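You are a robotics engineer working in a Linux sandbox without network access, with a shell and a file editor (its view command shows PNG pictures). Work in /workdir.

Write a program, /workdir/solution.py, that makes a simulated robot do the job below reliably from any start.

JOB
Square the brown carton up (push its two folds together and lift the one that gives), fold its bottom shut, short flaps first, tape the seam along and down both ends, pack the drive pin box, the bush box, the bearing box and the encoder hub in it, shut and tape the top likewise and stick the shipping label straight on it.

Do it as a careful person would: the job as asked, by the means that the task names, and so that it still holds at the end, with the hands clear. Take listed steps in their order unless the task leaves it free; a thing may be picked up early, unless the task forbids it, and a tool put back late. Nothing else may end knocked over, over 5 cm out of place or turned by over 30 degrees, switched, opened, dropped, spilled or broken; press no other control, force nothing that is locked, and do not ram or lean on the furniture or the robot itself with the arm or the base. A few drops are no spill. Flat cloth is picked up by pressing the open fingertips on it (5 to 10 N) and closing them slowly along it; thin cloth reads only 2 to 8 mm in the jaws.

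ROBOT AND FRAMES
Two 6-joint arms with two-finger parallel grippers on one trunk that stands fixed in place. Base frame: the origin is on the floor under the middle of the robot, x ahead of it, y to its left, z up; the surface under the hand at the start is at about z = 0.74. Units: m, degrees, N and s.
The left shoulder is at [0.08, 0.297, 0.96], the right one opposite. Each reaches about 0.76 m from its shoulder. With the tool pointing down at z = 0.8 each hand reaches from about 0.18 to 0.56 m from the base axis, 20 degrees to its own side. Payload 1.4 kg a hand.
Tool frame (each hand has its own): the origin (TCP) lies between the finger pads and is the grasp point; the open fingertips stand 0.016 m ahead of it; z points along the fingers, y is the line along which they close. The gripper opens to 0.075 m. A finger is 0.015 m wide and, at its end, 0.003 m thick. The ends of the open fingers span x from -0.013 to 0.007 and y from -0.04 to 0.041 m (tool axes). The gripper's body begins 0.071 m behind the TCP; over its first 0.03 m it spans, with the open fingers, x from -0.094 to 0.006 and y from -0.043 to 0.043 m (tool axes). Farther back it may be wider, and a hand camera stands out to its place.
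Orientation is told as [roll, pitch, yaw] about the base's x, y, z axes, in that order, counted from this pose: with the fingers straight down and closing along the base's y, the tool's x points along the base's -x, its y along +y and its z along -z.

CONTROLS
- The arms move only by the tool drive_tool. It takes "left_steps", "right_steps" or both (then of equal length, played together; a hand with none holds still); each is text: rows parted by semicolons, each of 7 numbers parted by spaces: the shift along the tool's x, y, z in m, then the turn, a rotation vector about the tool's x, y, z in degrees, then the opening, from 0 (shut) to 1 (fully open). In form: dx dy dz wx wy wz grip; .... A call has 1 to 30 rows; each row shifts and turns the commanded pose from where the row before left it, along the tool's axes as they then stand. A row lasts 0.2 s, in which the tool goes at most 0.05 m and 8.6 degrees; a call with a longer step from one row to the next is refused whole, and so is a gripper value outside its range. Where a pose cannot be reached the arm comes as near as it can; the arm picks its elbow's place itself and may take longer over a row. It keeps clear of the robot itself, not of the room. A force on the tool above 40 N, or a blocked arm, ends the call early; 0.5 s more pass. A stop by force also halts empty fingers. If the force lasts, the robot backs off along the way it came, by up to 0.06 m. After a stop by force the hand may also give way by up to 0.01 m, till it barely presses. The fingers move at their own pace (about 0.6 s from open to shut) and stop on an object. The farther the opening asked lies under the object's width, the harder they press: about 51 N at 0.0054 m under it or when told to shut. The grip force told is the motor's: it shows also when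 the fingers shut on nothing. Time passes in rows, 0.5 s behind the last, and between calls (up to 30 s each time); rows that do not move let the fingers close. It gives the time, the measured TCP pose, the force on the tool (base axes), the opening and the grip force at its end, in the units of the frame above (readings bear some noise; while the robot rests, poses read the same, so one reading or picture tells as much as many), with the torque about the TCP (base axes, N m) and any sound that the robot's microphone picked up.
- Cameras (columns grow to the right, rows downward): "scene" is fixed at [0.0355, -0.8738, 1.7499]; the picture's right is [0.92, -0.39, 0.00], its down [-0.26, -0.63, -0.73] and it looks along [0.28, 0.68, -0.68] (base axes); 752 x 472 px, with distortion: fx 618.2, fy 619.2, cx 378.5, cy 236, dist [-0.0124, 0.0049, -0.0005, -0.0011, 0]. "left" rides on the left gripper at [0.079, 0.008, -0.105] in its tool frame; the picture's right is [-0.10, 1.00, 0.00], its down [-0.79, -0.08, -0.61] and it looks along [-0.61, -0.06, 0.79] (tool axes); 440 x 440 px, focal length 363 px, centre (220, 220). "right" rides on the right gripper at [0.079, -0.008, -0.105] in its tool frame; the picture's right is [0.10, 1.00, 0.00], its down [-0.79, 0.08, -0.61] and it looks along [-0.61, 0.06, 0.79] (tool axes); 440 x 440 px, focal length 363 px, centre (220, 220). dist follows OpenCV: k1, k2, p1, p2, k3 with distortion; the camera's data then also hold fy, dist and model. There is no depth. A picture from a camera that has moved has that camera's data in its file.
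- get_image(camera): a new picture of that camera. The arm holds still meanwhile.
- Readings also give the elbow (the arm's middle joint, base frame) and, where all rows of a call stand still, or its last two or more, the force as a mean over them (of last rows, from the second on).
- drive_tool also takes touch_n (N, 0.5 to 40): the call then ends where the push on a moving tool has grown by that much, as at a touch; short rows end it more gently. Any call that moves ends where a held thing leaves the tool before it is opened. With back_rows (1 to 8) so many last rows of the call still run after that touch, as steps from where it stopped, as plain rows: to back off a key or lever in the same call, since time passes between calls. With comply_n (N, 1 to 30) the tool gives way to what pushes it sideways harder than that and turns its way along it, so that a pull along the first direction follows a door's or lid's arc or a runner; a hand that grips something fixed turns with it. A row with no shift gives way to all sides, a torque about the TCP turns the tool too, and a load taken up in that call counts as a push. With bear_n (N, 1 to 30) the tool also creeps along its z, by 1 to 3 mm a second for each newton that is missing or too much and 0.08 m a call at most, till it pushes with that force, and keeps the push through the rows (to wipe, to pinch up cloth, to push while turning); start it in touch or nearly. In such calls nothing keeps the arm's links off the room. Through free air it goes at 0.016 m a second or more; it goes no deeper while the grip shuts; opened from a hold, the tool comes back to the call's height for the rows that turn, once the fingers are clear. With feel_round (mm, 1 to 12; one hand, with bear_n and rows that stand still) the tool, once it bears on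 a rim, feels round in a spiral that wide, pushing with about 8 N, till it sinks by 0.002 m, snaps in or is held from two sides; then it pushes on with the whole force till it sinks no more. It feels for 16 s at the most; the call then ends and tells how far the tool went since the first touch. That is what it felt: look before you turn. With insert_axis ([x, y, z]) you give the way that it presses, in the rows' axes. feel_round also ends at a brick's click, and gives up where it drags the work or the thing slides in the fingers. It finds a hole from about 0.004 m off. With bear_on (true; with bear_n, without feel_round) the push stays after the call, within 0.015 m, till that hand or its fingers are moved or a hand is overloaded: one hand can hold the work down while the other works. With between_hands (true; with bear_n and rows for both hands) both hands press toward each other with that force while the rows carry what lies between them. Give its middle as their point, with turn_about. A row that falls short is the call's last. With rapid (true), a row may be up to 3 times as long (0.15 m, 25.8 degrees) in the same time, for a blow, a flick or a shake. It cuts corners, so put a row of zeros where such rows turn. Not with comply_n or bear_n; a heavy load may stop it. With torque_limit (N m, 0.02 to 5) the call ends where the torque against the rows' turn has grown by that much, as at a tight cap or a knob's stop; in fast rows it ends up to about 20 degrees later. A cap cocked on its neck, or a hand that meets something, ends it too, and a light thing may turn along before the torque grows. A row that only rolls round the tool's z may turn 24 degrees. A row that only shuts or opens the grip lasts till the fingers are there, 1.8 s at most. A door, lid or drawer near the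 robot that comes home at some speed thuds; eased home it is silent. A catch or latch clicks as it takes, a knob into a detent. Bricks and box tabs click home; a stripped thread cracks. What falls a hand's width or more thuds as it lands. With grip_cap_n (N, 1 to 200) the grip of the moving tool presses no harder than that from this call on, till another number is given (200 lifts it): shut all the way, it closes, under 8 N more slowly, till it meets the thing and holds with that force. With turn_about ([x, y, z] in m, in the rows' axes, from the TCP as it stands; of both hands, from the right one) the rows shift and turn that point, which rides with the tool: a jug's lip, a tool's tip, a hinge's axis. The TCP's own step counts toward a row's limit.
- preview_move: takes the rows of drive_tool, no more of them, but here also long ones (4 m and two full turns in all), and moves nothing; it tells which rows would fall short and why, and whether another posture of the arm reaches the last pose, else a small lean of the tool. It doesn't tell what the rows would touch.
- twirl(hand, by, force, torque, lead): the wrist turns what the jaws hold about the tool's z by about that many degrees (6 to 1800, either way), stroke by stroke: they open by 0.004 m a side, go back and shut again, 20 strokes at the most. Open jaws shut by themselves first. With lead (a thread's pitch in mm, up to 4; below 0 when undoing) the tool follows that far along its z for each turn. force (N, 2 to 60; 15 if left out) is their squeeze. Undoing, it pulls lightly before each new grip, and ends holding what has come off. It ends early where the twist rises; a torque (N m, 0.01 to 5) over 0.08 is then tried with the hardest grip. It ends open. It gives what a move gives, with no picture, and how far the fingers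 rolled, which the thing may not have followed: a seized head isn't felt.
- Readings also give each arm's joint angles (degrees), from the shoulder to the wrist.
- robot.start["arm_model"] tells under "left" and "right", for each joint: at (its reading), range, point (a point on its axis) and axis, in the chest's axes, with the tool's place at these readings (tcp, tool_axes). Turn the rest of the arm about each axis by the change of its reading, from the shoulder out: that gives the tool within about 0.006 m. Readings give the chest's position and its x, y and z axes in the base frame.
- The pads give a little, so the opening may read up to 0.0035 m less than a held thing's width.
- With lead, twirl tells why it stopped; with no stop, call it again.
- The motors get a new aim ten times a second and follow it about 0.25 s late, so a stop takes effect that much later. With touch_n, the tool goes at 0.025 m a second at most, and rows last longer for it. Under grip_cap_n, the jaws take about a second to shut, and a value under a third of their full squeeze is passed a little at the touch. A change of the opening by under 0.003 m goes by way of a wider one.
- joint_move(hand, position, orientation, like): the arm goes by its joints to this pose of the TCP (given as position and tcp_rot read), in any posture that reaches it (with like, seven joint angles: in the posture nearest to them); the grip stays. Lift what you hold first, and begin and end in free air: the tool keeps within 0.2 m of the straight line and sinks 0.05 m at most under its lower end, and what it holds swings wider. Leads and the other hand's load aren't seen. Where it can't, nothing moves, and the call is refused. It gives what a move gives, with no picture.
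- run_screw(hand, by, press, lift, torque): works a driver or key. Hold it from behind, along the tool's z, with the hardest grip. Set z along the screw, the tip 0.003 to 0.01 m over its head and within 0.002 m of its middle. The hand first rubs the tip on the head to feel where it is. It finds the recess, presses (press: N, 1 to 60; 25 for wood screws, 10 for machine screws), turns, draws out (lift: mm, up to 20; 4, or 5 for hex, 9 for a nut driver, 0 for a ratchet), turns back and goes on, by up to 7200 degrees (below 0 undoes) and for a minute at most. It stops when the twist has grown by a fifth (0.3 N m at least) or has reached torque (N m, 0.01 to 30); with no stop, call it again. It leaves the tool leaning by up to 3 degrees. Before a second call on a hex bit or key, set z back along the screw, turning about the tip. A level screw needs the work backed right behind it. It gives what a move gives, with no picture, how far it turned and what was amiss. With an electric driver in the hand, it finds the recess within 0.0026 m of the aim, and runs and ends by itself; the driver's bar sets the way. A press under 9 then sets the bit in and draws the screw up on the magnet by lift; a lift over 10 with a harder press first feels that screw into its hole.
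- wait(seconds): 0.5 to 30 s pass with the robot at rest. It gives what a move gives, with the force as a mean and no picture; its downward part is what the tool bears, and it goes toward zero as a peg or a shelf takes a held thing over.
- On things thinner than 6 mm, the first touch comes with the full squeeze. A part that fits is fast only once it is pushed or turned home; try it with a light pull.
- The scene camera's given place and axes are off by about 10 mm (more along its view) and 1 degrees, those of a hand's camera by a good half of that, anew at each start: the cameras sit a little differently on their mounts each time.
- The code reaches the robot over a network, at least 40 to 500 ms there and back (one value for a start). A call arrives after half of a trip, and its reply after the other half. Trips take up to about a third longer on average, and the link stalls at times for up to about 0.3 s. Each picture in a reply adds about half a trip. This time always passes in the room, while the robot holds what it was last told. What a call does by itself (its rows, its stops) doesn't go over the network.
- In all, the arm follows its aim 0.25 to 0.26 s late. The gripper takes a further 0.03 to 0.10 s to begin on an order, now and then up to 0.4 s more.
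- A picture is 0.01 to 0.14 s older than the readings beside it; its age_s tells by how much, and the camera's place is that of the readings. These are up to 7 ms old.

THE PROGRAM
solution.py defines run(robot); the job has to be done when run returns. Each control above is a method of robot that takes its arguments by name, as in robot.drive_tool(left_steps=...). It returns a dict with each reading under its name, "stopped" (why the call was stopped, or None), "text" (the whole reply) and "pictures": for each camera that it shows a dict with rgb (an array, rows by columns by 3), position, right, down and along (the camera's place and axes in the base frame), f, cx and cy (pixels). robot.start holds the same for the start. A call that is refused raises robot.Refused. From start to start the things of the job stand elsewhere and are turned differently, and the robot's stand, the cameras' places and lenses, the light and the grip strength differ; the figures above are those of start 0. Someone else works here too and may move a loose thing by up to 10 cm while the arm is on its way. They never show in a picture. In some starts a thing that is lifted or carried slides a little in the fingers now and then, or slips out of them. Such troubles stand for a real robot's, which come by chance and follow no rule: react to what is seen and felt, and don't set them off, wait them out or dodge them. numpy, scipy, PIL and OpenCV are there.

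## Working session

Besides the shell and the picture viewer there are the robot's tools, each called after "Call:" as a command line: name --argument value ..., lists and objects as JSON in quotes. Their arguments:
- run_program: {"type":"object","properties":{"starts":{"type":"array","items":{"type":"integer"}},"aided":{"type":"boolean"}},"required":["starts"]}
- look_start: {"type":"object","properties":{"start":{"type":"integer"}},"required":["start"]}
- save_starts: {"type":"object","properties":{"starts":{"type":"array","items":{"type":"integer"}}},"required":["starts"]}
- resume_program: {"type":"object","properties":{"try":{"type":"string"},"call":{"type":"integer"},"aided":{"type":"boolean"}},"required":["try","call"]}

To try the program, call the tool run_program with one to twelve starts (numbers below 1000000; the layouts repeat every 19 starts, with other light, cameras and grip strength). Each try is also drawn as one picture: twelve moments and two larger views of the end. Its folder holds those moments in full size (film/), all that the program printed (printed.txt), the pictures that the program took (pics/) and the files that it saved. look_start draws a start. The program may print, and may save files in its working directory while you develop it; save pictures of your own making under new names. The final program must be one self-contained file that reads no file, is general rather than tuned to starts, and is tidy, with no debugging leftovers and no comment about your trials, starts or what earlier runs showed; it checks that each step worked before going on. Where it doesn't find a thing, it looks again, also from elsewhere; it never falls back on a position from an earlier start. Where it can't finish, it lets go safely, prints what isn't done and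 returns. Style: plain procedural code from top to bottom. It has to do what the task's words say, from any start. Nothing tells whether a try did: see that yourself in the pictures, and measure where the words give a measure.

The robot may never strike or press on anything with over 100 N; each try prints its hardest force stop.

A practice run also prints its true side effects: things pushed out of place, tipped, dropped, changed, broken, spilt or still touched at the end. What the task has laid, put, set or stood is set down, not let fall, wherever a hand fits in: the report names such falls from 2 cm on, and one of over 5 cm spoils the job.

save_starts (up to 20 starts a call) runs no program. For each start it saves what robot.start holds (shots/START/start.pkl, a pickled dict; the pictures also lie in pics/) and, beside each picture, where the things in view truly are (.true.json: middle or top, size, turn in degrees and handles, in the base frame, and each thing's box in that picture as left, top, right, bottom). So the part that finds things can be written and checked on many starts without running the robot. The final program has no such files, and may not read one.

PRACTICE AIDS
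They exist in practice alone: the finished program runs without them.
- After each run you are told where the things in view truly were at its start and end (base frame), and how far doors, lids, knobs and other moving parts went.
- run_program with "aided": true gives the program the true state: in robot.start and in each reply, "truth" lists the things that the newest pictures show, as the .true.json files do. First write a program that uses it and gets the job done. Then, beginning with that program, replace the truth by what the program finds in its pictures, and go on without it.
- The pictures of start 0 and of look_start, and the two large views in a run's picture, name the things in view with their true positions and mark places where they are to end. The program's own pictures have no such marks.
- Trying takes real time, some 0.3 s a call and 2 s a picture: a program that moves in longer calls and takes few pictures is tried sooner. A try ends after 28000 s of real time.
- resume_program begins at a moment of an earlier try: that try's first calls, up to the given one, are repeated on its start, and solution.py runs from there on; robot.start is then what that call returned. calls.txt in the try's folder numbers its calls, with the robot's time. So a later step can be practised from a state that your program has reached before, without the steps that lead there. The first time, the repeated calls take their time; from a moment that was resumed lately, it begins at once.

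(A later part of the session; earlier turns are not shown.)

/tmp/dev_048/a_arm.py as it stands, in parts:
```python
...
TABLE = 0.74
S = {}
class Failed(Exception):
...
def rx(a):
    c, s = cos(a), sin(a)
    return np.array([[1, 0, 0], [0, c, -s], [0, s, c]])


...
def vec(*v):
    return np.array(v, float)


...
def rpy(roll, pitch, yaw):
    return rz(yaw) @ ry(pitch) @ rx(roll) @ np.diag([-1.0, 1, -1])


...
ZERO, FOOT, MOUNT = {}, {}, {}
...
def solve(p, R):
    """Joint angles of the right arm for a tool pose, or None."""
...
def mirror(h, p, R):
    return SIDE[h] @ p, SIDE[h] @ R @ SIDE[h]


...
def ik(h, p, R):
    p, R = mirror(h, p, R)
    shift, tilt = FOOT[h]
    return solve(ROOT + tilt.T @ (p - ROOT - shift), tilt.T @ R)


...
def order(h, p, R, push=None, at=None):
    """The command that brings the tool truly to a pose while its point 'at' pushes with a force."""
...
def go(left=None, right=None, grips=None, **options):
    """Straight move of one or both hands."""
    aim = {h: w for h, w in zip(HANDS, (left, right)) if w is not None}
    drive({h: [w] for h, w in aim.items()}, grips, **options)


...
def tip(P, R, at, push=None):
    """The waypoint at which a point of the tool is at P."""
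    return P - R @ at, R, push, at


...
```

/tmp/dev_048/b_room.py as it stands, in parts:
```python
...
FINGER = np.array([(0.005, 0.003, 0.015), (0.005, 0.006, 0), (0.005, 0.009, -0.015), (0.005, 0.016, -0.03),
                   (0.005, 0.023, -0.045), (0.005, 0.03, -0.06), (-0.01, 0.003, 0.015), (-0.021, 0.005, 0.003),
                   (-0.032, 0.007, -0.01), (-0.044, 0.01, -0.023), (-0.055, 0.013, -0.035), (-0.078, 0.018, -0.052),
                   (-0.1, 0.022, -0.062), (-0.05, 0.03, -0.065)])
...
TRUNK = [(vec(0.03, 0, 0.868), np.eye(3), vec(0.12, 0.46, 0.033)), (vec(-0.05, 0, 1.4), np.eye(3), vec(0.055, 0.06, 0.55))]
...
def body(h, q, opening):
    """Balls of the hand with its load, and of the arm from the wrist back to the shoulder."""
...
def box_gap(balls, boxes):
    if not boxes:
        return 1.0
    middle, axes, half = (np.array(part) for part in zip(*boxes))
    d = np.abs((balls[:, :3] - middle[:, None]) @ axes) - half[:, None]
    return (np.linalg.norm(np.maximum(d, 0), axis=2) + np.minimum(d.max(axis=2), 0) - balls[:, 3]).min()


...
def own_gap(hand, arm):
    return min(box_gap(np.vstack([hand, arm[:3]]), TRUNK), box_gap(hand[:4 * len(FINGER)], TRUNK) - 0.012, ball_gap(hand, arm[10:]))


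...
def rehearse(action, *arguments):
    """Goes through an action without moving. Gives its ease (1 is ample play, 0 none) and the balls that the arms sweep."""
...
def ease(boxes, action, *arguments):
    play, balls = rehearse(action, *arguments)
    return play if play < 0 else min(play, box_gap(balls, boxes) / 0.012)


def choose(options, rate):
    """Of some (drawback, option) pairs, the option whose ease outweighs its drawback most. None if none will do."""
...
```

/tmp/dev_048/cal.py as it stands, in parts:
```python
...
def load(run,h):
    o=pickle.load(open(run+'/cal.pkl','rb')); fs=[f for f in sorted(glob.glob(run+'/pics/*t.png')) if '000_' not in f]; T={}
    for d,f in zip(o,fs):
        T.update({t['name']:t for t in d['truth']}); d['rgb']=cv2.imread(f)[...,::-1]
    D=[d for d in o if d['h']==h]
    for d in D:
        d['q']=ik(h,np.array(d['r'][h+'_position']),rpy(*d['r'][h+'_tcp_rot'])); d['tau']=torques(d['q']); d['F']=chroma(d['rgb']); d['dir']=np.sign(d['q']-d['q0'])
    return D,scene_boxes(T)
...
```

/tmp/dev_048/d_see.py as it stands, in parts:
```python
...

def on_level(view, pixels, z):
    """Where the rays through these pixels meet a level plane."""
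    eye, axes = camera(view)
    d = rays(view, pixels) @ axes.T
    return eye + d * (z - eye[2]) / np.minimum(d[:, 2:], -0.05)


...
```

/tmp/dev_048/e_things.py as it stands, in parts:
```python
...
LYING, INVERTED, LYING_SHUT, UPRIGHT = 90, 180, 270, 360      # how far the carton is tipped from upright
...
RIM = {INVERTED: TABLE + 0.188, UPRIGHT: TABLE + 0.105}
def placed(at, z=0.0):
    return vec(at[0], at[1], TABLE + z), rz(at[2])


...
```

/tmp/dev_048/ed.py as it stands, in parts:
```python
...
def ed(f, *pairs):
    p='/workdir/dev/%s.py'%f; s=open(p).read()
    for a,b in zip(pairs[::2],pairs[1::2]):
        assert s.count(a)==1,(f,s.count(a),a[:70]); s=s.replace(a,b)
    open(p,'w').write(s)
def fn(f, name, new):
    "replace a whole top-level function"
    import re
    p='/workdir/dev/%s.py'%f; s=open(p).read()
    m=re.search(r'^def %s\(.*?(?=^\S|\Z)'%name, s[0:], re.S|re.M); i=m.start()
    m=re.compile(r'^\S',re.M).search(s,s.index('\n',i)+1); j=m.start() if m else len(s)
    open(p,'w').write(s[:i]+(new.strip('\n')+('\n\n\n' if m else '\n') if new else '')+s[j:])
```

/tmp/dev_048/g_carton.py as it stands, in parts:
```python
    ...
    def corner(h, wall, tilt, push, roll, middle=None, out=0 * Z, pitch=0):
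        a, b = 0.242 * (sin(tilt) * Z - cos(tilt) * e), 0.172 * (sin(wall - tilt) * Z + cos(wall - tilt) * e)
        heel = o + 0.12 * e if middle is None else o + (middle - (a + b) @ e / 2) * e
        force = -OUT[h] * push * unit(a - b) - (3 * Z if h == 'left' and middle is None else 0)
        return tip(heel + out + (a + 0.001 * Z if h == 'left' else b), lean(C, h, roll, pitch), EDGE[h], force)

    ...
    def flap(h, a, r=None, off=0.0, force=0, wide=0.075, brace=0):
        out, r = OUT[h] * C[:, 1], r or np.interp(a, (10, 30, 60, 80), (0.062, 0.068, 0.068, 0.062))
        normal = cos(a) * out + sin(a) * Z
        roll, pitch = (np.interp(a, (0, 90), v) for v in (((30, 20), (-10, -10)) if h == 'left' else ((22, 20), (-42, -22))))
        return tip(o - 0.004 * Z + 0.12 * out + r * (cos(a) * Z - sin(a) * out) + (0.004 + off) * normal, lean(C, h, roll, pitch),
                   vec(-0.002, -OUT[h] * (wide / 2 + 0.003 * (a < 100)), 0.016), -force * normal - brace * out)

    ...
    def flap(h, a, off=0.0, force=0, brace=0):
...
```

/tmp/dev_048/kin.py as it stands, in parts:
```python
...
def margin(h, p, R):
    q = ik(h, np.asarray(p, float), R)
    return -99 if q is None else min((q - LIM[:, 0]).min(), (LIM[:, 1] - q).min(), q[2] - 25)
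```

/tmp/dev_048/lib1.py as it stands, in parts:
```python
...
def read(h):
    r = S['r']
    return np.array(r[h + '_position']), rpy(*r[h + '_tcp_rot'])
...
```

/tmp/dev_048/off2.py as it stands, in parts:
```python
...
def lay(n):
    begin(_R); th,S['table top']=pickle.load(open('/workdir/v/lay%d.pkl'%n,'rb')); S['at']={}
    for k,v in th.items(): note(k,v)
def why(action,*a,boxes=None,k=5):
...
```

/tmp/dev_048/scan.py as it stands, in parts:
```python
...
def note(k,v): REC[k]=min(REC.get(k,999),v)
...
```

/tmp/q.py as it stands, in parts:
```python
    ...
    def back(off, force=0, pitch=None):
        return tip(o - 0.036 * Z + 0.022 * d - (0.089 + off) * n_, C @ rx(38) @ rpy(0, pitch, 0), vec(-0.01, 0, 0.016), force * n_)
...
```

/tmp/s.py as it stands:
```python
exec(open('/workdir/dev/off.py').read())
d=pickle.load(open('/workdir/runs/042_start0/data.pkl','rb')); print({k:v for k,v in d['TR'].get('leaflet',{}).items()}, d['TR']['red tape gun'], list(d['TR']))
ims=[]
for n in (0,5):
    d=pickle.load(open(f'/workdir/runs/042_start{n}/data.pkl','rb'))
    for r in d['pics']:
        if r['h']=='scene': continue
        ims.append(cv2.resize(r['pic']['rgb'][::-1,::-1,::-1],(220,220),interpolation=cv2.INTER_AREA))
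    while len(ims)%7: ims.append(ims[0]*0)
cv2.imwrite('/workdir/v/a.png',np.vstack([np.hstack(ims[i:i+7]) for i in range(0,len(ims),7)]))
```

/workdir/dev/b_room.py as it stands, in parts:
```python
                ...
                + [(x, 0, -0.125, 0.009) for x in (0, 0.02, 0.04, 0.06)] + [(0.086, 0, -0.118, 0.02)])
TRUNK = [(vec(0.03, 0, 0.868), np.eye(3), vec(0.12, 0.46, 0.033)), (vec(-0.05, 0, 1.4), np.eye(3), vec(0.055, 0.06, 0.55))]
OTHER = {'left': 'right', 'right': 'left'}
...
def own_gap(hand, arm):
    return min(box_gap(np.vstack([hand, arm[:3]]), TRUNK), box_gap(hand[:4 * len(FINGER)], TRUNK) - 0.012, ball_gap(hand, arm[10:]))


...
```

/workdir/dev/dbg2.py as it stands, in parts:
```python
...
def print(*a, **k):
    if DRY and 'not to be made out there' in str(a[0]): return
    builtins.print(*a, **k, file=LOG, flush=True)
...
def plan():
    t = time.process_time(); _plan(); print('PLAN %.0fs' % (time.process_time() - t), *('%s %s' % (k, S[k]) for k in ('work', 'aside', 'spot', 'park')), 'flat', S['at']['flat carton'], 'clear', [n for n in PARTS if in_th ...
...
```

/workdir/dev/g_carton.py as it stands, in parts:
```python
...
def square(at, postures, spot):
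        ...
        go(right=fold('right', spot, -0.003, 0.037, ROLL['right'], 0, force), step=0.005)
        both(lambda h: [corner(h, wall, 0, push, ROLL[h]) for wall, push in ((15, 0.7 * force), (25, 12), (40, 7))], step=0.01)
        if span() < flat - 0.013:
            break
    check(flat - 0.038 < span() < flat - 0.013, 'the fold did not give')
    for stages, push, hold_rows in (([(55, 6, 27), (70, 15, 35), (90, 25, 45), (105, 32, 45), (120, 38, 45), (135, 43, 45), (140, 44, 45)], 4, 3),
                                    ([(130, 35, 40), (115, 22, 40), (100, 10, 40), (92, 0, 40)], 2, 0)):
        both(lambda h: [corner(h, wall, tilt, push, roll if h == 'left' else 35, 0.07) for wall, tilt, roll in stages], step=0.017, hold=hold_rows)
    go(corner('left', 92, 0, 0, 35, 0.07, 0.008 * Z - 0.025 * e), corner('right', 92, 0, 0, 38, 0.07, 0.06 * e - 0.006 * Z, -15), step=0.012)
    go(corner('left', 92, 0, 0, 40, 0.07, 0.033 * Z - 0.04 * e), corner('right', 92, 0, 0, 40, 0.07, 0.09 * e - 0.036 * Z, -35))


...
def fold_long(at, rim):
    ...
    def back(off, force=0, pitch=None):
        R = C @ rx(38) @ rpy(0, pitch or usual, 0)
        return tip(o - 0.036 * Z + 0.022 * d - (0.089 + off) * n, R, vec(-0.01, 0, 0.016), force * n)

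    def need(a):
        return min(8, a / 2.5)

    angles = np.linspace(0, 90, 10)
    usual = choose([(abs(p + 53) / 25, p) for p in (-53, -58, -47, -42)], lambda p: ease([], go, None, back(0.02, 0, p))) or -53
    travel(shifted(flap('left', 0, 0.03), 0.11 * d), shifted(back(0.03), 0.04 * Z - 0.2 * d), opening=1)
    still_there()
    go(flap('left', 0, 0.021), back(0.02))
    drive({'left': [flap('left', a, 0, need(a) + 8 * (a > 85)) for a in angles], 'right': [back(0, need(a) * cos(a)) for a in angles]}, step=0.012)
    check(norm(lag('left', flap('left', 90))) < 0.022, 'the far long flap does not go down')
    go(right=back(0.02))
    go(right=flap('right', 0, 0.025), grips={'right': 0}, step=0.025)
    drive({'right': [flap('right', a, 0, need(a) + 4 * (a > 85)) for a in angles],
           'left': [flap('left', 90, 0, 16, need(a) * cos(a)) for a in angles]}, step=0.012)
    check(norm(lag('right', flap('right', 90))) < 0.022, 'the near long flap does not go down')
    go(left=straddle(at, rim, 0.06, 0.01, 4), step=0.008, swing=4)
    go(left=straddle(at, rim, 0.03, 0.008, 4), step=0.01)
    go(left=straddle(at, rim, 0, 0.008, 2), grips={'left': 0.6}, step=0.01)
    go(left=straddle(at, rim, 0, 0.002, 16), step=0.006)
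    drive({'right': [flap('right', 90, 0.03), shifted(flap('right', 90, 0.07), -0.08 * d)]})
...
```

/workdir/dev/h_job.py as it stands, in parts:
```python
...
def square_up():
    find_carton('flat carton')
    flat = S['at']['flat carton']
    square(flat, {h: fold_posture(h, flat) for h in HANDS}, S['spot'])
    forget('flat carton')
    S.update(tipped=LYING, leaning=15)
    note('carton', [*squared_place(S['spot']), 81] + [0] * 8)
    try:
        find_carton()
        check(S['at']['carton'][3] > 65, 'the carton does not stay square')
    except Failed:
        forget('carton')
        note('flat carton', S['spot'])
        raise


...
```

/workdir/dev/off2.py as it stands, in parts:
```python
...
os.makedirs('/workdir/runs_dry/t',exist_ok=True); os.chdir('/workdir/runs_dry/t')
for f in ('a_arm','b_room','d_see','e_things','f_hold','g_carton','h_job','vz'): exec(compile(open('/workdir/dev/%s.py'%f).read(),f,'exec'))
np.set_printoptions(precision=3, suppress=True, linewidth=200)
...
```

```bash
cd /workdir; cp -r dev /tmp/dev_049; cat > /tmp/p1.py <<'Q'
exec(open('/workdir/dev/ed.py').read())
ed('g_carton',
"corner('right', 92, 0, 0, 38, 0.07, 0.06 * e - 0.006 * Z, -15), step=0.012)", "corner('right', 92, 0, 0, 35, 0.07, 0.05 * e + 0.015 * Z, -15), step=0.012)",
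"corner('right', 92, 0, 0, 40, 0.07, 0.09 * e - 0.036 * Z, -35))", "corner('right', 92, 0, 0, 33, 0.07, 0.1 * e + 0.015 * Z, -35))")
ed('h_job', "81] + [0] * 8", "75] + [0] * 8", "[3] > 65,", "[3] > 50,")
fn('d_see','on_level','')
Q
cat dev/ed.py; python3 /tmp/p1.py; grep -n "def on_level" -A3 dev/d_see.py; grep -n "def fill" -B6 dev/d_see.py; for n in 3 4 5; do ./G 49 $n 'PLAN' 1 250; grep -n '>>' runs/049_start$n/log.txt | head -4 | cut -c1-260; done
```

```text
import sys
def ed(f, *pairs):
    p='/workdir/dev/%s.py'%f; s=open(p).read()
    for a,b in zip(pairs[::2],pairs[1::2]):
        assert s.count(a)==1,(f,s.count(a),a[:70]); s=s.replace(a,b)
    open(p,'w').write(s)
def fn(f, name, new):
    "replace a whole top-level function"
    import re
    p='/workdir/dev/%s.py'%f; s=open(p).read()
    m=re.search(r'^def %s\(.*?(?=^\S|\Z)'%name, s[0:], re.S|re.M); i=m.start()
    m=re.compile(r'^\S',re.M).search(s,s.index('\n',i)+1); j=m.start() if m else len(s)
    open(p,'w').write(s[:i]+(new.strip('\n')+('\n\n\n' if m else '\n') if new else '')+s[j:])
28-
29-
30-def rays(view, pixels):
31-    return np.column_stack([(pixels - view['centre']) / view['f'], np.ones(len(pixels))])
32-
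33-
34:def fill(image, pixels, value, rim=0):
PLAN 3s work [ 0.421 -0.175 30.   ] aside [ 0.38 -0.28 12.  ] spot [ 0.38 -0.13  5.  ] park [ 0.38 -0.65 35.  ] flat [ 0.474 -0.063 -0.18 ] clear ['encoder hub']
84:  >> call 317 run_tape:1587 heard: rip, rip
87:  >> call 319 run_tape:1589 heard: rip, rip
92:  >> call 323 run_tape:1593 heard: rip, rip, rip, rip
94:  >> call 324 run_tape:1594 heard: rip
PLAN 5s work [ 0.421 -0.175 30.   ] aside [ 0.38 -0.28 12.  ] spot [ 0.35  -0.105  5.   ] park [ 0.35 -0.62 35.  ] flat [ 0.351 -0.11  25.012] clear ['bearing box', 'encoder hub']
43:  >> call 184 pinch:1494 stopped in row 3 (left hand): the held thing left the tool; the commanded pose is now the measured one
53:  >> call 237 run_tape:1587 heard: rip, rip
56:  >> call 239 run_tape:1589 heard: rip, rip
61:  >> call 243 run_tape:1593 heard: rip, rip, rip, rip
PLAN 3s work [ 0.428 -0.175 30.   ] aside [ 0.38 -0.28 12.  ] spot [ 0.335 -0.155 -5.   ] park [ 0.38 -0.65 25.  ] flat [  0.347  -0.176 -12.252] clear ['encoder hub']
42:  >> call 164 pinch:1494 stopped in row 3 (left hand): the held thing left the tool; the commanded pose is now the measured one
43:  >> call 167 fold_short:1503 stopped in row 2 (left hand): the held thing left the tool; the commanded pose is now the measured one
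44:  >> call 173 pinch:1494 stopped in row 2 (right hand): the held thing left the tool; the commanded pose is now the measured one
54:  >> call 221 run_tape:1587 heard: rip
```

```bash
cd /workdir; for n in 3 4 5; do grep  '>>' runs/049_start$n/log.txt | grep -v 'heard\|held thing' | head -4 | cut -c1-260; done; for n in 0 1 3 4 5 7 8 12 13 15 17 18; do grep PLAN runs/049_start$n/log.txt | cut -c1-120; done; ls runs/049_start3 runs/049_start13; grep -n "def back(off, force=0, pitch" -A18 dev/g_carton.py | head -5
```

```text
  >> call 623 fold_long:1547 right hand out of reach, approached as far as the arm can: row 5 (row 5: the arm would meet the robot's body; short by 0.008 m and 0.0 degrees)
  >> call 627 withdraw:1767 right hand out of reach, approached as far as the arm can: row 1 (row 1: the arm would meet the robot's body; short by 0.007 m and 0.0 degrees)
  >> call 630 withdraw:1767 right hand out of reach, approached as far as the arm can: row 1 (row 1: the arm would meet the robot's body; short by 0.007 m and 0.0 degrees)
  >> call 633 withdraw:1767 right hand out of reach, approached as far as the arm can: row 1 (row 1: the arm would meet the robot's body; short by 0.006 m and 0.0 degrees)
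  >> call 598 fold_long:1547 right hand out of reach, approached as far as the arm can: row 6 (row 6: the arm would meet the robot's body; short by 0.033 m and 0.0 degrees)
  >> call 602 withdraw:1767 right hand out of reach, approached as far as the arm can: row 2 (row 2: the arm would meet the robot's body; short by 0.005 m and 0.0 degrees)
  >> call 620 fold_long:1547 right hand out of reach, approached as far as the arm can: row 6 (row 6: the arm would meet the robot's body; short by 0.031 m and 0.0 degrees)
  >> call 639 fold_long:1547 right hand out of reach, approached as far as the arm can: row 6 (row 6: the arm would meet the robot's body; short by 0.019 m and 0.0 degrees)
  >> call 387 reach_down:1203 right hand out of reach, approached as far as the arm can: row 2 (row 2: the arm would meet the robot's body; short by 0.003 m and 0.0 degrees)
PLAN 3s work [ 0.435 -0.175 30.   ] aside [ 0.38 -0.28 12.  ] spot [ 0.365 -0.105  5.   ] park [ 0.35 -0.62 35.  ] flat 
PLAN 4s work [ 0.421 -0.175 30.   ] aside [ 0.38 -0.28 12.  ] spot [ 0.335 -0.13   5.   ] park [ 0.35 -0.65 35.  ] flat 
PLAN 3s work [ 0.421 -0.175 30.   ] aside [ 0.38 -0.28 12.  ] spot [ 0.38 -0.13  5.  ] park [ 0.38 -0.65 35.  ] flat [ 0
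PLAN 5s work [ 0.421 -0.175 30.   ] aside [ 0.38 -0.28 12.  ] spot [ 0.35  -0.105  5.   ] park [ 0.35 -0.62 35.  ] flat 
PLAN 3s work [ 0.428 -0.175 30.   ] aside [ 0.38 -0.28 12.  ] spot [ 0.335 -0.155 -5.   ] park [ 0.38 -0.65 25.  ] flat 
PLAN 26s work [ 0.407 -0.205 30.   ] aside [ 0.38 -0.28 12.  ] spot [ 0.335 -0.13   5.   ] park [ 0.35 -0.65 35.  ] flat
PLAN 4s work [ 0.428 -0.175 30.   ] aside [ 0.38 -0.28 12.  ] spot [ 0.365 -0.13   5.   ] park [ 0.35 -0.65 35.  ] flat 
PLAN 13s work [ 0.421 -0.175 30.   ] aside [ 0.38 -0.28 12.  ] spot [ 0.32  -0.155  5.   ] park [ 0.29 -0.65 35.  ] flat
PLAN 3s work [ 0.428 -0.175 30.   ] aside [ 0.38 -0.28 12.  ] spot [ 0.38 -0.13  5.  ] park [ 0.41 -0.65 35.  ] flat [ 0
PLAN 9s work [ 0.421 -0.19  30.   ] aside [ 0.38 -0.28 12.  ] spot [ 0.32 -0.13  5.  ] park [ 0.35 -0.65 35.  ] flat [ 0
PLAN 5s work [ 0.421 -0.175 30.   ] aside [ 0.38 -0.28 12.  ] spot [ 0.365 -0.105  5.   ] park [ 0.35 -0.62 35.  ] flat 
PLAN 11s work [ 0.421 -0.175 30.   ] aside [ 0.38 -0.28 12.  ] spot [ 0.335 -0.205 -5.   ] park [ 0.41 -0.68 25.  ] flat
runs/049_start13:
calls.txt
ck_01.pkl
ck_02.pkl
ck_03.pkl
ck_04.pkl
ck_05.pkl
ck_06.pkl
ck_07.pkl
ck_08.pkl
ck_09.pkl
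ck_10.pkl
ck_11.pkl
ck_12.pkl
ck_13.pkl
ck_14.pkl
ck_15.pkl
ck_16.pkl
film
film.png
log.txt
pics
printed.txt
solution.py
views

runs/049_start3:
calls.txt
ck_01.pkl
ck_02.pkl
ck_03.pkl
ck_04.pkl
ck_05.pkl
ck_06.pkl
ck_07.pkl
ck_08.pkl
ck_09.pkl
ck_10.pkl
ck_11.pkl
ck_12.pkl
ck_13.pkl
ck_14.pkl
film
film.png
log.txt
pics
printed.txt
solution.py
views
195:    def back(off, force=0, pitch=None):
196-        R = C @ rx(38) @ rpy(0, pitch or usual, 0)
197-        return tip(o - 0.036 * Z + 0.022 * d - (0.089 + off) * n, R, vec(-0.01, 0, 0.016), force * n)
198-
199-    def need(a):
```

```bash
cd /workdir; cat > /tmp/q1.py <<'Q'
exec(open('/workdir/dev/off2.py').read())
NEW=[(vec(0.03,0,0.805),np.eye(3),vec(0.13,0.46,0.065))]
def nominal(h,w,opening):
    q=solve(*mirror(h,*order(h,*w))); kept=FOOT[h]; FOOT[h]=(0*Z,np.eye(3)); b=body(h,q,opening); FOOT[h]=kept; return b,q
for n,ck in ((3,14),(4,14),(13,14),(5,14)):
    lay(n); d=pickle.load(open('/workdir/runs/049_start%d/ck_%02d.pkl'%(n,ck),'rb')); S.update(d['S']); ZERO.update(d['ZERO']); FOOT.update(d['FOOT']); MOUNT.update(d['MOUNT'])
    at=S['at']['carton']; print(n,at[:3],S['work'],ZERO['right'],FOOT['right'][0])
    for rim in RIM.values():
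        o,C=placed(at,rim-TABLE); nn,dd=C[:,0],C[:,1]
        for p in (-58,-53,-47,-42,-37):
            out=[]
            for off,force in ((0.02,0),(0,8)):
                w=tip(o-0.036*Z+0.022*dd-(0.089+off)*nn, C@rx(38)@rpy(0,p,0), vec(-0.01,0,0.016), force*nn)
                q=ik('right',*w[:2]); hand,arm=body('right',q,1); (hn,an),qn=nominal('right',w,1)
                out.append('m%.0f old %.3f new %.3f | cmd old %.3f new %.3f  cam %s'%(margin('right',*w[:2]),own_gap(hand,arm),box_gap(hand,NEW),own_gap(hn,an),box_gap(hn,NEW),hn[-1,:3]))
            print('  ',round(rim,2),p,' || '.join(out))
Q
OMP_NUM_THREADS=1 timeout 200 python3 /tmp/q1.py
```

```text
3 [ 0.416 -0.177 27.22 ] [ 0.421 -0.175 30.   ] [-0.698 -0.221  0.492  1.547 -3.352  3.01 ] [ 0.007 -0.006 -0.004]
   0.93 -58 m8 old -0.010 new -0.006 | cmd old -0.006 new -0.008  cam [ 0.164 -0.278  0.882] || m10 old 0.008 new 0.002 | cmd old 0.029 new 0.021  cam [ 0.199 -0.27   0.883]
   0.93 -53 m14 old -0.006 new 0.005 | cmd old -0.003 new 0.004  cam [ 0.167 -0.286  0.893] || m16 old 0.012 new 0.013 | cmd old 0.034 new 0.030  cam [ 0.204 -0.278  0.893]
   0.93 -47 m21 old 0.001 new 0.020 | cmd old 0.004 new 0.018  cam [ 0.173 -0.295  0.906] || m23 old 0.018 new 0.027 | cmd old 0.042 new 0.042  cam [ 0.212 -0.287  0.904]
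   0.93 -42 m27 old 0.012 new 0.032 | cmd old 0.013 new 0.030  cam [ 0.179 -0.302  0.916] || m29 old 0.028 new 0.040 | cmd old 0.050 new 0.053  cam [ 0.219 -0.293  0.913]
   0.93 -37 m32 old 0.025 new 0.045 | cmd old 0.025 new 0.043  cam [ 0.186 -0.308  0.927] || m35 old 0.039 new 0.053 | cmd old 0.060 new 0.065  cam [ 0.227 -0.298  0.922]
   0.84 -58 m0 old 0.016 new -0.020 | cmd old 0.020 new -0.017  cam [ 0.163 -0.277  0.797] || m3 old 0.024 new -0.002 | cmd old 0.026 new 0.020  cam [ 0.2   -0.27   0.797]
   0.84 -53 m5 old 0.007 new -0.016 | cmd old 0.012 new -0.013  cam [ 0.167 -0.286  0.808] || m8 old 0.019 new 0.002 | cmd old 0.042 new 0.025  cam [ 0.205 -0.278  0.808]
   0.84 -47 m12 old 0.002 new -0.010 | cmd old 0.006 new -0.008  cam [ 0.172 -0.295  0.822] || m15 old 0.019 new 0.008 | cmd old 0.045 new 0.033  cam [ 0.213 -0.287  0.82 ]
   0.84 -42 m17 old 0.006 new -0.004 | cmd old 0.009 new -0.002  cam [ 0.178 -0.302  0.832] || m20 old 0.024 new 0.014 | cmd old 0.050 new 0.040  cam [ 0.22  -0.293  0.829]
   0.84 -37 m23 old 0.013 new 0.003 | cmd old 0.015 new 0.005  cam [ 0.185 -0.308  0.843] || m26 old 0.031 new 0.021 | cmd old 0.058 new 0.048  cam [ 0.228 -0.298  0.838]
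4 [ 0.422 -0.178 27.519] [ 0.421 -0.175 30.   ] [-0.087  0.486  0.148 -3.198 -1.492  0.074] [-0.003 -0.003  0.001]
   0.93 -58 m11 old -0.004 new -0.005 | cmd old -0.006 new -0.007  cam [ 0.164 -0.276  0.883] || m13 old 0.014 new 0.008 | cmd old 0.029 new 0.020  cam [ 0.199 -0.269  0.882]
   0.93 -53 m17 old 0.000 new 0.007 | cmd old -0.003 new 0.006  cam [ 0.167 -0.284  0.895] || m19 old 0.018 new 0.018 | cmd old 0.033 new 0.029  cam [ 0.203 -0.278  0.893]
   0.93 -47 m24 old 0.007 new 0.022 | cmd old 0.004 new 0.021  cam [ 0.173 -0.293  0.909] || m26 old 0.025 new 0.032 | cmd old 0.041 new 0.042  cam [ 0.211 -0.286  0.906]
   0.93 -42 m30 old 0.018 new 0.035 | cmd old 0.015 new 0.035  cam [ 0.179 -0.3    0.921] || m32 old 0.034 new 0.044 | cmd old 0.049 new 0.054  cam [ 0.218 -0.292  0.916]
   0.93 -37 m35 old 0.030 new 0.048 | cmd old 0.028 new 0.048  cam [ 0.186 -0.306  0.933] || m38 old 0.045 new 0.057 | cmd old 0.060 new 0.066  cam [ 0.226 -0.297  0.926]
   0.84 -58 m4 old 0.018 new -0.014 | cmd old 0.018 new -0.017  cam [ 0.163 -0.276  0.799] || m7 old 0.028 new 0.004 | cmd old 0.034 new 0.019  cam [ 0.199 -0.27   0.797]
   0.84 -53 m9 old 0.011 new -0.010 | cmd old 0.009 new -0.013  cam [ 0.167 -0.284  0.811] || m12 old 0.024 new 0.008 | cmd old 0.040 new 0.024  cam [ 0.204 -0.278  0.809]
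   0.84 -47 m16 old 0.008 new -0.004 | cmd old 0.004 new -0.008  cam [ 0.172 -0.293  0.826] || m18 old 0.025 new 0.014 | cmd old 0.043 new 0.032  cam [ 0.212 -0.287  0.822]
   0.84 -42 m21 old 0.012 new 0.002 | cmd old 0.008 new -0.002  cam [ 0.178 -0.3    0.838] || m24 old 0.030 new 0.020 | cmd old 0.049 new 0.039  cam [ 0.219 -0.293  0.832]
   0.84 -37 m27 old 0.020 new 0.010 | cmd old 0.016 new 0.006  cam [ 0.186 -0.306  0.85 ] || m30 old 0.037 new 0.027 | cmd old 0.057 new 0.047  cam [ 0.227 -0.298  0.842]
13 [ 0.427 -0.178 28.818] [ 0.428 -0.175 30.   ] [-0.143  0.737  0.351  1.751 -0.866 -0.701] [ 0.006 -0.002 -0.001]
   0.93 -58 m12 old 0.004 new -0.000 | cmd old 0.005 new 0.001  cam [ 0.175 -0.284  0.885] || m14 old 0.021 new 0.014 | cmd old 0.039 new 0.031  cam [ 0.209 -0.277  0.885]
   0.93 -53 m18 old 0.008 new 0.011 | cmd old 0.009 new 0.012  cam [ 0.179 -0.292  0.895] || m20 old 0.025 new 0.023 | cmd old 0.045 new 0.040  cam [ 0.215 -0.284  0.895]
   0.93 -47 m25 old 0.015 new 0.026 | cmd old 0.016 new 0.026  cam [ 0.186 -0.301  0.908] || m27 old 0.032 new 0.037 | cmd old 0.053 new 0.052  cam [ 0.223 -0.292  0.907]
   0.93 -42 m31 old 0.025 new 0.038 | cmd old 0.025 new 0.038  cam [ 0.192 -0.307  0.919] || m33 old 0.041 new 0.049 | cmd old 0.061 new 0.064  cam [ 0.23  -0.298  0.916]
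   0.93 -37 m36 old 0.036 new 0.052 | cmd old 0.037 new 0.051  cam [ 0.199 -0.312  0.93 ] || m39 old 0.052 new 0.062 | cmd old 0.071 new 0.075  cam [ 0.238 -0.302  0.924]
   0.84 -58 m5 old 0.022 new -0.006 | cmd old 0.023 new -0.005  cam [ 0.175 -0.285  0.8  ] || m8 old 0.034 new 0.011 | cmd old 0.038 new 0.030  cam [ 0.21  -0.277  0.8  ]
   0.84 -53 m10 old 0.016 new -0.002 | cmd old 0.018 new -0.001  cam [ 0.179 -0.292  0.811] || m13 old 0.031 new 0.015 | cmd old 0.050 new 0.036  cam [ 0.216 -0.285  0.811]
   0.84 -47 m17 old 0.015 new 0.004 | cmd old 0.017 new 0.005  cam [ 0.185 -0.301  0.825] || m19 old 0.032 new 0.022 | cmd old 0.055 new 0.044  cam [ 0.224 -0.293  0.822]
   0.84 -42 m22 old 0.020 new 0.010 | cmd old 0.022 new 0.012  cam [ 0.192 -0.307  0.835] || m25 old 0.038 new 0.028 | cmd old 0.062 new 0.052  cam [ 0.232 -0.298  0.832]
   0.84 -37 m28 old 0.028 new 0.018 | cmd old 0.029 new 0.019  cam [ 0.199 -0.312  0.846] || m31 old 0.045 new 0.035 | cmd old 0.070 new 0.060  cam [ 0.24  -0.303  0.841]
5 [ 0.433 -0.185 27.742] [ 0.428 -0.175 30.   ] [ 0.06   0.17   0.53   0.318 -0.061 -1.22 ] [ 0.002 -0.    -0.001]
   0.93 -58 m14 old 0.007 new 0.002 | cmd old 0.009 new 0.005  cam [ 0.179 -0.287  0.887] || m16 old 0.025 new 0.018 | cmd old 0.043 new 0.035  cam [ 0.213 -0.28   0.887]
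   0.93 -53 m20 old 0.011 new 0.013 | cmd old 0.013 new 0.016  cam [ 0.183 -0.295  0.898] || m22 old 0.029 new 0.026 | cmd old 0.048 new 0.044  cam [ 0.218 -0.288  0.897]
   0.93 -47 m27 old 0.018 new 0.027 | cmd old 0.020 new 0.030  cam [ 0.189 -0.303  0.911] || m29 old 0.036 new 0.039 | cmd old 0.056 new 0.056  cam [ 0.226 -0.296  0.908]
   0.93 -42 m33 old 0.027 new 0.040 | cmd old 0.030 new 0.043  cam [ 0.195 -0.309  0.922] || m35 old 0.044 new 0.051 | cmd old 0.065 new 0.068  cam [ 0.234 -0.302  0.918]
   0.93 -37 m38 old 0.039 new 0.053 | cmd old 0.041 new 0.056  cam [ 0.203 -0.315  0.933] || m40 old 0.055 new 0.064 | cmd old 0.075 new 0.079  cam [ 0.242 -0.306  0.927]
   0.84 -58 m7 old 0.024 new -0.003 | cmd old 0.024 new -0.001  cam [ 0.179 -0.287  0.802] || m10 old 0.037 new 0.015 | cmd old 0.044 new 0.034  cam [ 0.214 -0.281  0.801]
   0.84 -53 m12 old 0.019 new 0.001 | cmd old 0.019 new 0.003  cam [ 0.183 -0.295  0.814] || m15 old 0.034 new 0.019 | cmd old 0.053 new 0.039  cam [ 0.219 -0.288  0.812]
   0.84 -47 m19 old 0.018 new 0.007 | cmd old 0.020 new 0.009  cam [ 0.189 -0.303  0.827] || m21 old 0.036 new 0.025 | cmd old 0.058 new 0.047  cam [ 0.227 -0.296  0.824]
   0.84 -42 m24 old 0.024 new 0.014 | cmd old 0.025 new 0.015  cam [ 0.195 -0.31   0.838] || m27 old 0.041 new 0.031 | cmd old 0.065 new 0.055  cam [ 0.235 -0.302  0.834]
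   0.84 -37 m30 old 0.031 new 0.021 | cmd old 0.032 new 0.022  cam [ 0.202 -0.315  0.849] || m33 old 0.048 new 0.038 | cmd old 0.073 new 0.063  cam [ 0.243 -0.307  0.843]
```

```bash
cd /workdir; cat dev/x2.py; cat runs/050*/log.txt runs/050*/printed.txt 2>/dev/null | cut -c1-170 | head -50
```

```text
def run(robot):
    begin(robot)
    out = open('log.txt', 'w')
    travel = None
    def probe(h, R, P, at, d, tag):
        a, b = (P + 0.08 * -d - R @ at, R), (P + 0.06 * d - R @ at, R)
        rows, last = [], S['sent'][h]
        for p, Rr in ((a[0] + 0.05 * Z + 0.03 * X, R), a, b):
            rows.append('%.6f %.6f %.6f %.4f %.4f %.4f 1' % (*(last[1].T @ (p - last[0])), *turn_of(last[1].T @ Rr))); last = (p, Rr)
        try: t = robot.preview_move(**{h + '_steps': '; '.join(rows)})['text']
        except robot.Refused as e: t = str(e)
        m = re.findall(r'row (\d+): ([^;]*); short by ([\d.]+)', t)
        s = ''
        if m and m[0][0] == '3':
            p = b[0] - float(m[0][2]) * d; q = solve(p, R)
            if q is not None:
                hand, arm = body(h, q, 1); s = 'stop at %s gaps %.3f %.3f %.3f' % ((p + R @ at).round(3), box_gap(hand, TRUNK), box_gap(arm[:3], TRUNK), ball_gap(hand, arm[10:]))
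        print(tag, [(r, w[14:40], v) for r, w, v in m] or t[:80], s, file=out, flush=True)
    cam = vec(0.086, 0, -0.118)
    for pitch in (-53, -42):
        for z in (0.79, 0.81, 0.83, 0.86, 0.89, 0.91, 0.93):
            probe('right', rz(28) @ rx(38) @ rpy(0, pitch, 0), vec(0.17, -0.29, z), cam, -X, 'back %d %.2f' % (pitch, z))
    for yaw in (0, 40):
        for z in (0.87, 0.9, 0.92, 0.94, 0.96):
            probe('right', rpy(0, 0, yaw), vec(0.16, -0.02, z), cam, -X, 'down %d %.2f' % (yaw, z))
    for z in (0.76, 0.8, 0.84):
        probe('right', rpy(0, 0, 90), vec(0.2, -0.05, z), 0 * Z, -X, 'side %.2f' % z)
back -53 0.79 [('3', "meet the robot's body", '0.066')] stop at [ 0.176 -0.29   0.79 ] gaps 0.032 0.039 0.093
back -53 0.81 [('3', "meet the robot's body", '0.069')] stop at [ 0.179 -0.29   0.81 ] gaps 0.018 0.055 0.084
back -53 0.83 [('3', "meet the robot's body", '0.07')] stop at [ 0.18 -0.29  0.83] gaps 0.010 0.072 0.071
back -53 0.86 [('3', "meet the robot's body", '0.07')] stop at [ 0.18 -0.29  0.86] gaps 0.010 0.098 0.053
back -53 0.89 [('3', "meet the robot's body", '0.007')] stop at [ 0.117 -0.29   0.89 ] gaps -0.031 0.118 -0.014
back -53 0.91 [('3', "meet the robot's body", '0.015')] stop at [ 0.125 -0.29   0.91 ] gaps -0.011 0.139 -0.015
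back -53 0.93 [('3', "meet the robot's body", '0.028')] stop at [ 0.138 -0.29   0.93 ] gaps 0.009 0.159 -0.003
back -42 0.79 [('3', "meet the robot's body", '0.066')] stop at [ 0.176 -0.29   0.79 ] gaps 0.032 0.063 0.097
back -42 0.81 [('3', "meet the robot's body", '0.07')] stop at [ 0.18 -0.29  0.81] gaps 0.019 0.078 0.084
back -42 0.83 [('3', "meet the robot's body", '0.07')] stop at [ 0.18 -0.29  0.83] gaps 0.010 0.091 0.070
back -42 0.86 [('3', "meet the robot's body", '0.07')] stop at [ 0.18 -0.29  0.86] gaps 0.010 0.114 0.052
back -42 0.89 [('3', "meet the robot's body", '0.009')] stop at [ 0.119 -0.29   0.89 ] gaps -0.031 0.120 -0.014
back -42 0.91 [('3', "meet the robot's body", '0.013')] stop at [ 0.123 -0.29   0.91 ] gaps -0.011 0.140 -0.019
back -42 0.93 [('3', "meet the robot's body", '0.026')] stop at [ 0.136 -0.29   0.93 ] gaps 0.009 0.162 -0.006
down 0 0.87 [('3', "meet the robot's body", '0.067')] stop at [ 0.167 -0.02   0.87 ] gaps -0.003 0.135 0.215
down 0 0.90 every row is in reach 
down 0 0.92 every row is in reach 
down 0 0.94 every row is in reach 
down 0 0.96 every row is in reach 
down 40 0.87 [('3', "meet the robot's body", '0.067')] stop at [ 0.167 -0.02   0.87 ] gaps -0.003 0.110 0.199
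down 40 0.90 [('3', "meet the robot's body", '0.044')] stop at [ 0.144 -0.02   0.9  ] gaps -0.021 0.092 0.187
down 40 0.92 [('3', "meet the robot's body", '0.044')] stop at [ 0.144 -0.02   0.92 ] gaps -0.001 0.100 0.179
down 40 0.94 [('3', "meet the robot's body", '0.038')] stop at [ 0.138 -0.02   0.94 ] gaps 0.006 0.105 0.172
down 40 0.96 [('3', "meet the robot's body", '0.033')] stop at [ 0.133 -0.02   0.96 ] gaps 0.001 0.114 0.165
side 0.76 [('3', "meet the robot's body", '0.088')] stop at [ 0.228 -0.05   0.76 ] gaps 0.014 0.073 0.155
side 0.80 [('3', "meet the robot's body", '0.088')] stop at [ 0.228 -0.05   0.8  ] gaps 0.010 0.088 0.151
side 0.84 [('3', "meet the robot's body", '0.072')] stop at [ 0.212 -0.05   0.84 ] gaps -0.002 0.100 0.134
```

```bash
cd /workdir; cat > /tmp/p2.py <<'Q'
exec(open('/workdir/dev/ed.py').read())
ed('b_room', "TRUNK = [(vec(0.03, 0, 0.868), np.eye(3), vec(0.12, 0.46, 0.033)),", "TRUNK = [(vec(0.03, 0, 0.805), np.eye(3), vec(0.132, 0.46, 0.07)),",
" box_gap(hand[:4 * len(FINGER)], TRUNK) - 0.012,", "")
ed('g_carton', "usual = choose([(abs(p + 53) / 25, p) for p in (-53, -58, -47, -42)], lambda p: ease([], go, None, back(0.02, 0, p))) or -53",
 "usual = next((p for p in (-53, -50, -47, -44) if ease([], go, None, back(0.013, 0, p)) > 0.4), -41)",
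 "go(flap('left', 0, 0.021), back(0.02))", "go(flap('left', 0, 0.021), back(0.013))",
 "    go(right=back(0.02))\n    go(right=flap('right', 0, 0.025)", "    go(right=back(0.013))\n    go(right=flap('right', 0, 0.025)")
Q
python3 /tmp/p2.py; cat > /tmp/q2.py <<'Q'
exec(open('/workdir/dev/off2.py').read())
import sys
_l=look
def look(h): raise Failed('x')
for n in range(int(sys.argv[1]),19,2):
    lay(n); t=time.time()
    try: plan()
    except Failed as e: print(n,e); continue
    S['tipped']=UPRIGHT; note('carton',[*S['work'],90,100,100,90,90,100,100,90,90])
    pl,balls=rehearse(peel_label,S['at']['label'])
    print(n,'%.0fs'%(time.time()-t),'work',S['work'],'label',S['at']['label'],'peel gap %.3f'%box_gap(balls,S['room']['carton']), why(all_closing,S['work'],k=3),flush=True)
Q
(OMP_NUM_THREADS=1 timeout 500 python3 /tmp/q2.py 0 > /tmp/o0 & OMP_NUM_THREADS=1 timeout 500 python3 /tmp/q2.py 1 > /tmp/o1; wait); sort -n /tmp/o0 /tmp/o1 | cut -c1-260
```

```text
0 16s work [ 0.435 -0.175 30.   ] label [0.508 0.146 5.   ] peel gap 0.074 
1 20s work [ 0.435 -0.175 30.   ] label [  0.482   0.074 -13.   ] peel gap 0.069 
2 17s work [ 0.435 -0.175 30.   ] label [0.49 0.13 0.  ] peel gap 0.081 
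3 16s work [ 0.435 -0.175 30.   ] label [0.59 0.18 0.  ] peel gap 0.105 
4 15s work [ 0.435 -0.175 30.   ] label [  0.513   0.1   -27.   ] peel gap 0.106 
5 21s work [ 0.435 -0.175 30.   ] label [ 0.522  0.033 30.   ] peel gap -0.033 
6 23s work [ 0.435 -0.175 30.   ] label [  0.521   0.003 -16.   ] peel gap 0.002 
7 no room to square the carton
8 15s work [ 0.435 -0.175 30.   ] label [ 0.472  0.165 -8.   ] peel gap 0.137 
9 15s work [ 0.435 -0.175 30.   ] label [  0.62    0.073 -23.   ] peel gap 0.056 
10 17s work [ 0.435 -0.175 30.   ] label [0.49 0.08 0.  ] peel gap 0.039 
11 15s work [ 0.435 -0.175 30.   ] label [0.54 0.08 0.  ] peel gap 0.017 
12 38s work [ 0.421 -0.175 30.   ] label [ 0.461  0.068 -1.   ] peel gap 0.038 -0.15 <genexpr>:203 r self | -0.15 fold_long:206 r self | -0.15 fold_long:209 r self
13 15s work [ 0.435 -0.175 30.   ] label [ 0.623  0.093 -1.   ] peel gap 0.022 
14 15s work [ 0.435 -0.175 30.   ] label [ 0.544  0.127 18.   ] peel gap 0.016 
15 24s work [ 0.421 -0.19  30.   ] label [  0.553  -0.071 -18.   ] peel gap -0.029 -0.15 <genexpr>:203 r self | -0.15 fold_long:206 r self | -0.15 fold_long:209 r self
16 15s work [ 0.435 -0.175 30.   ] label [0.49 0.13 0.  ] peel gap 0.081 
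17 14s work [ 0.435 -0.175 30.   ] label [ 0.491  0.16  -9.   ] peel gap 0.126 
18 37s work [ 0.421 -0.175 30.   ] label [ 0.456  0.071 -9.   ] peel gap 0.063 -0.15 <genexpr>:203 r self | -0.15 fold_long:206 r self | -0.15 fold_long:209 r self
```

```bash
cd /workdir; cat > /tmp/q3.py <<'Q'
exec(open('/workdir/dev/off2.py').read())
lay(7)
try: plan()
except Failed as e: print(e)
print({k:v for k,v in S['at'].items()}); print(S['work'],S['aside'],S['postures'])
print(why(all_closing,S['work'],k=6))
for sp in ((0.335,-0.13,5),(0.35,-0.13,5),(0.335,-0.155,5),(0.335,-0.105,5)):
    print(sp,why(all_opening,vec(*sp),k=6))
Q
OMP_NUM_THREADS=1 timeout 500 python3 /tmp/q3.py | cut -c1-400
```

```text
no room to square the carton
{'drive pin box': array([  0.315,   0.097, -18.   ]), 'bush box': array([   0.307,    0.213, -120.   ]), 'bearing box': array([  0.194,   0.076, -55.   ]), 'encoder hub': array([   0.333,    0.313, -102.   ]), 'flat carton': array([  0.335,  -0.154, -11.   ]), 'tape gun': array([ 0.331, -0.544, 14.   ]), 'label': array([ 0.484,  0.08 , -7.   ]), 'leaflet': array([ 0.654, -0.301,  8.   ])}
[ 0.414 -0.22  30.   ] [ 0.38 -0.28 12.  ] {'left': array([2., 0.]), 'right': array([30.,  0.])}
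-0.74 <genexpr>:203 r self | -0.74 fold_long:206 r self | -0.74 fold_long:209 r self | 0.2 fold_long:207 r self | 0.35 fold_short:155 r J4=85 z0.91 | 0.5 fold_short:167 r J4=83 z1.00
(0.335, -0.13, 5) 0.02 square:79 r self | 0.02 square:81 r self
(0.35, -0.13, 5) -0.07 square:81 l label | -0.07 meet_creases:59 l label | -0.07 square:90 l label | -0.05 meet_creases:52 l label | -0.03 square:92 l label | 0.02 square:79 r self
(0.335, -0.155, 5) 0.02 square:79 r self | 0.02 square:81 r self | 0.73 square:98 r J4=81 z0.91 | 0.91 square:99 r J4=79 z0.94
(0.335, -0.105, 5) 0.02 square:79 r self | 0.02 square:81 r self | 0.3 square:81 l label
```

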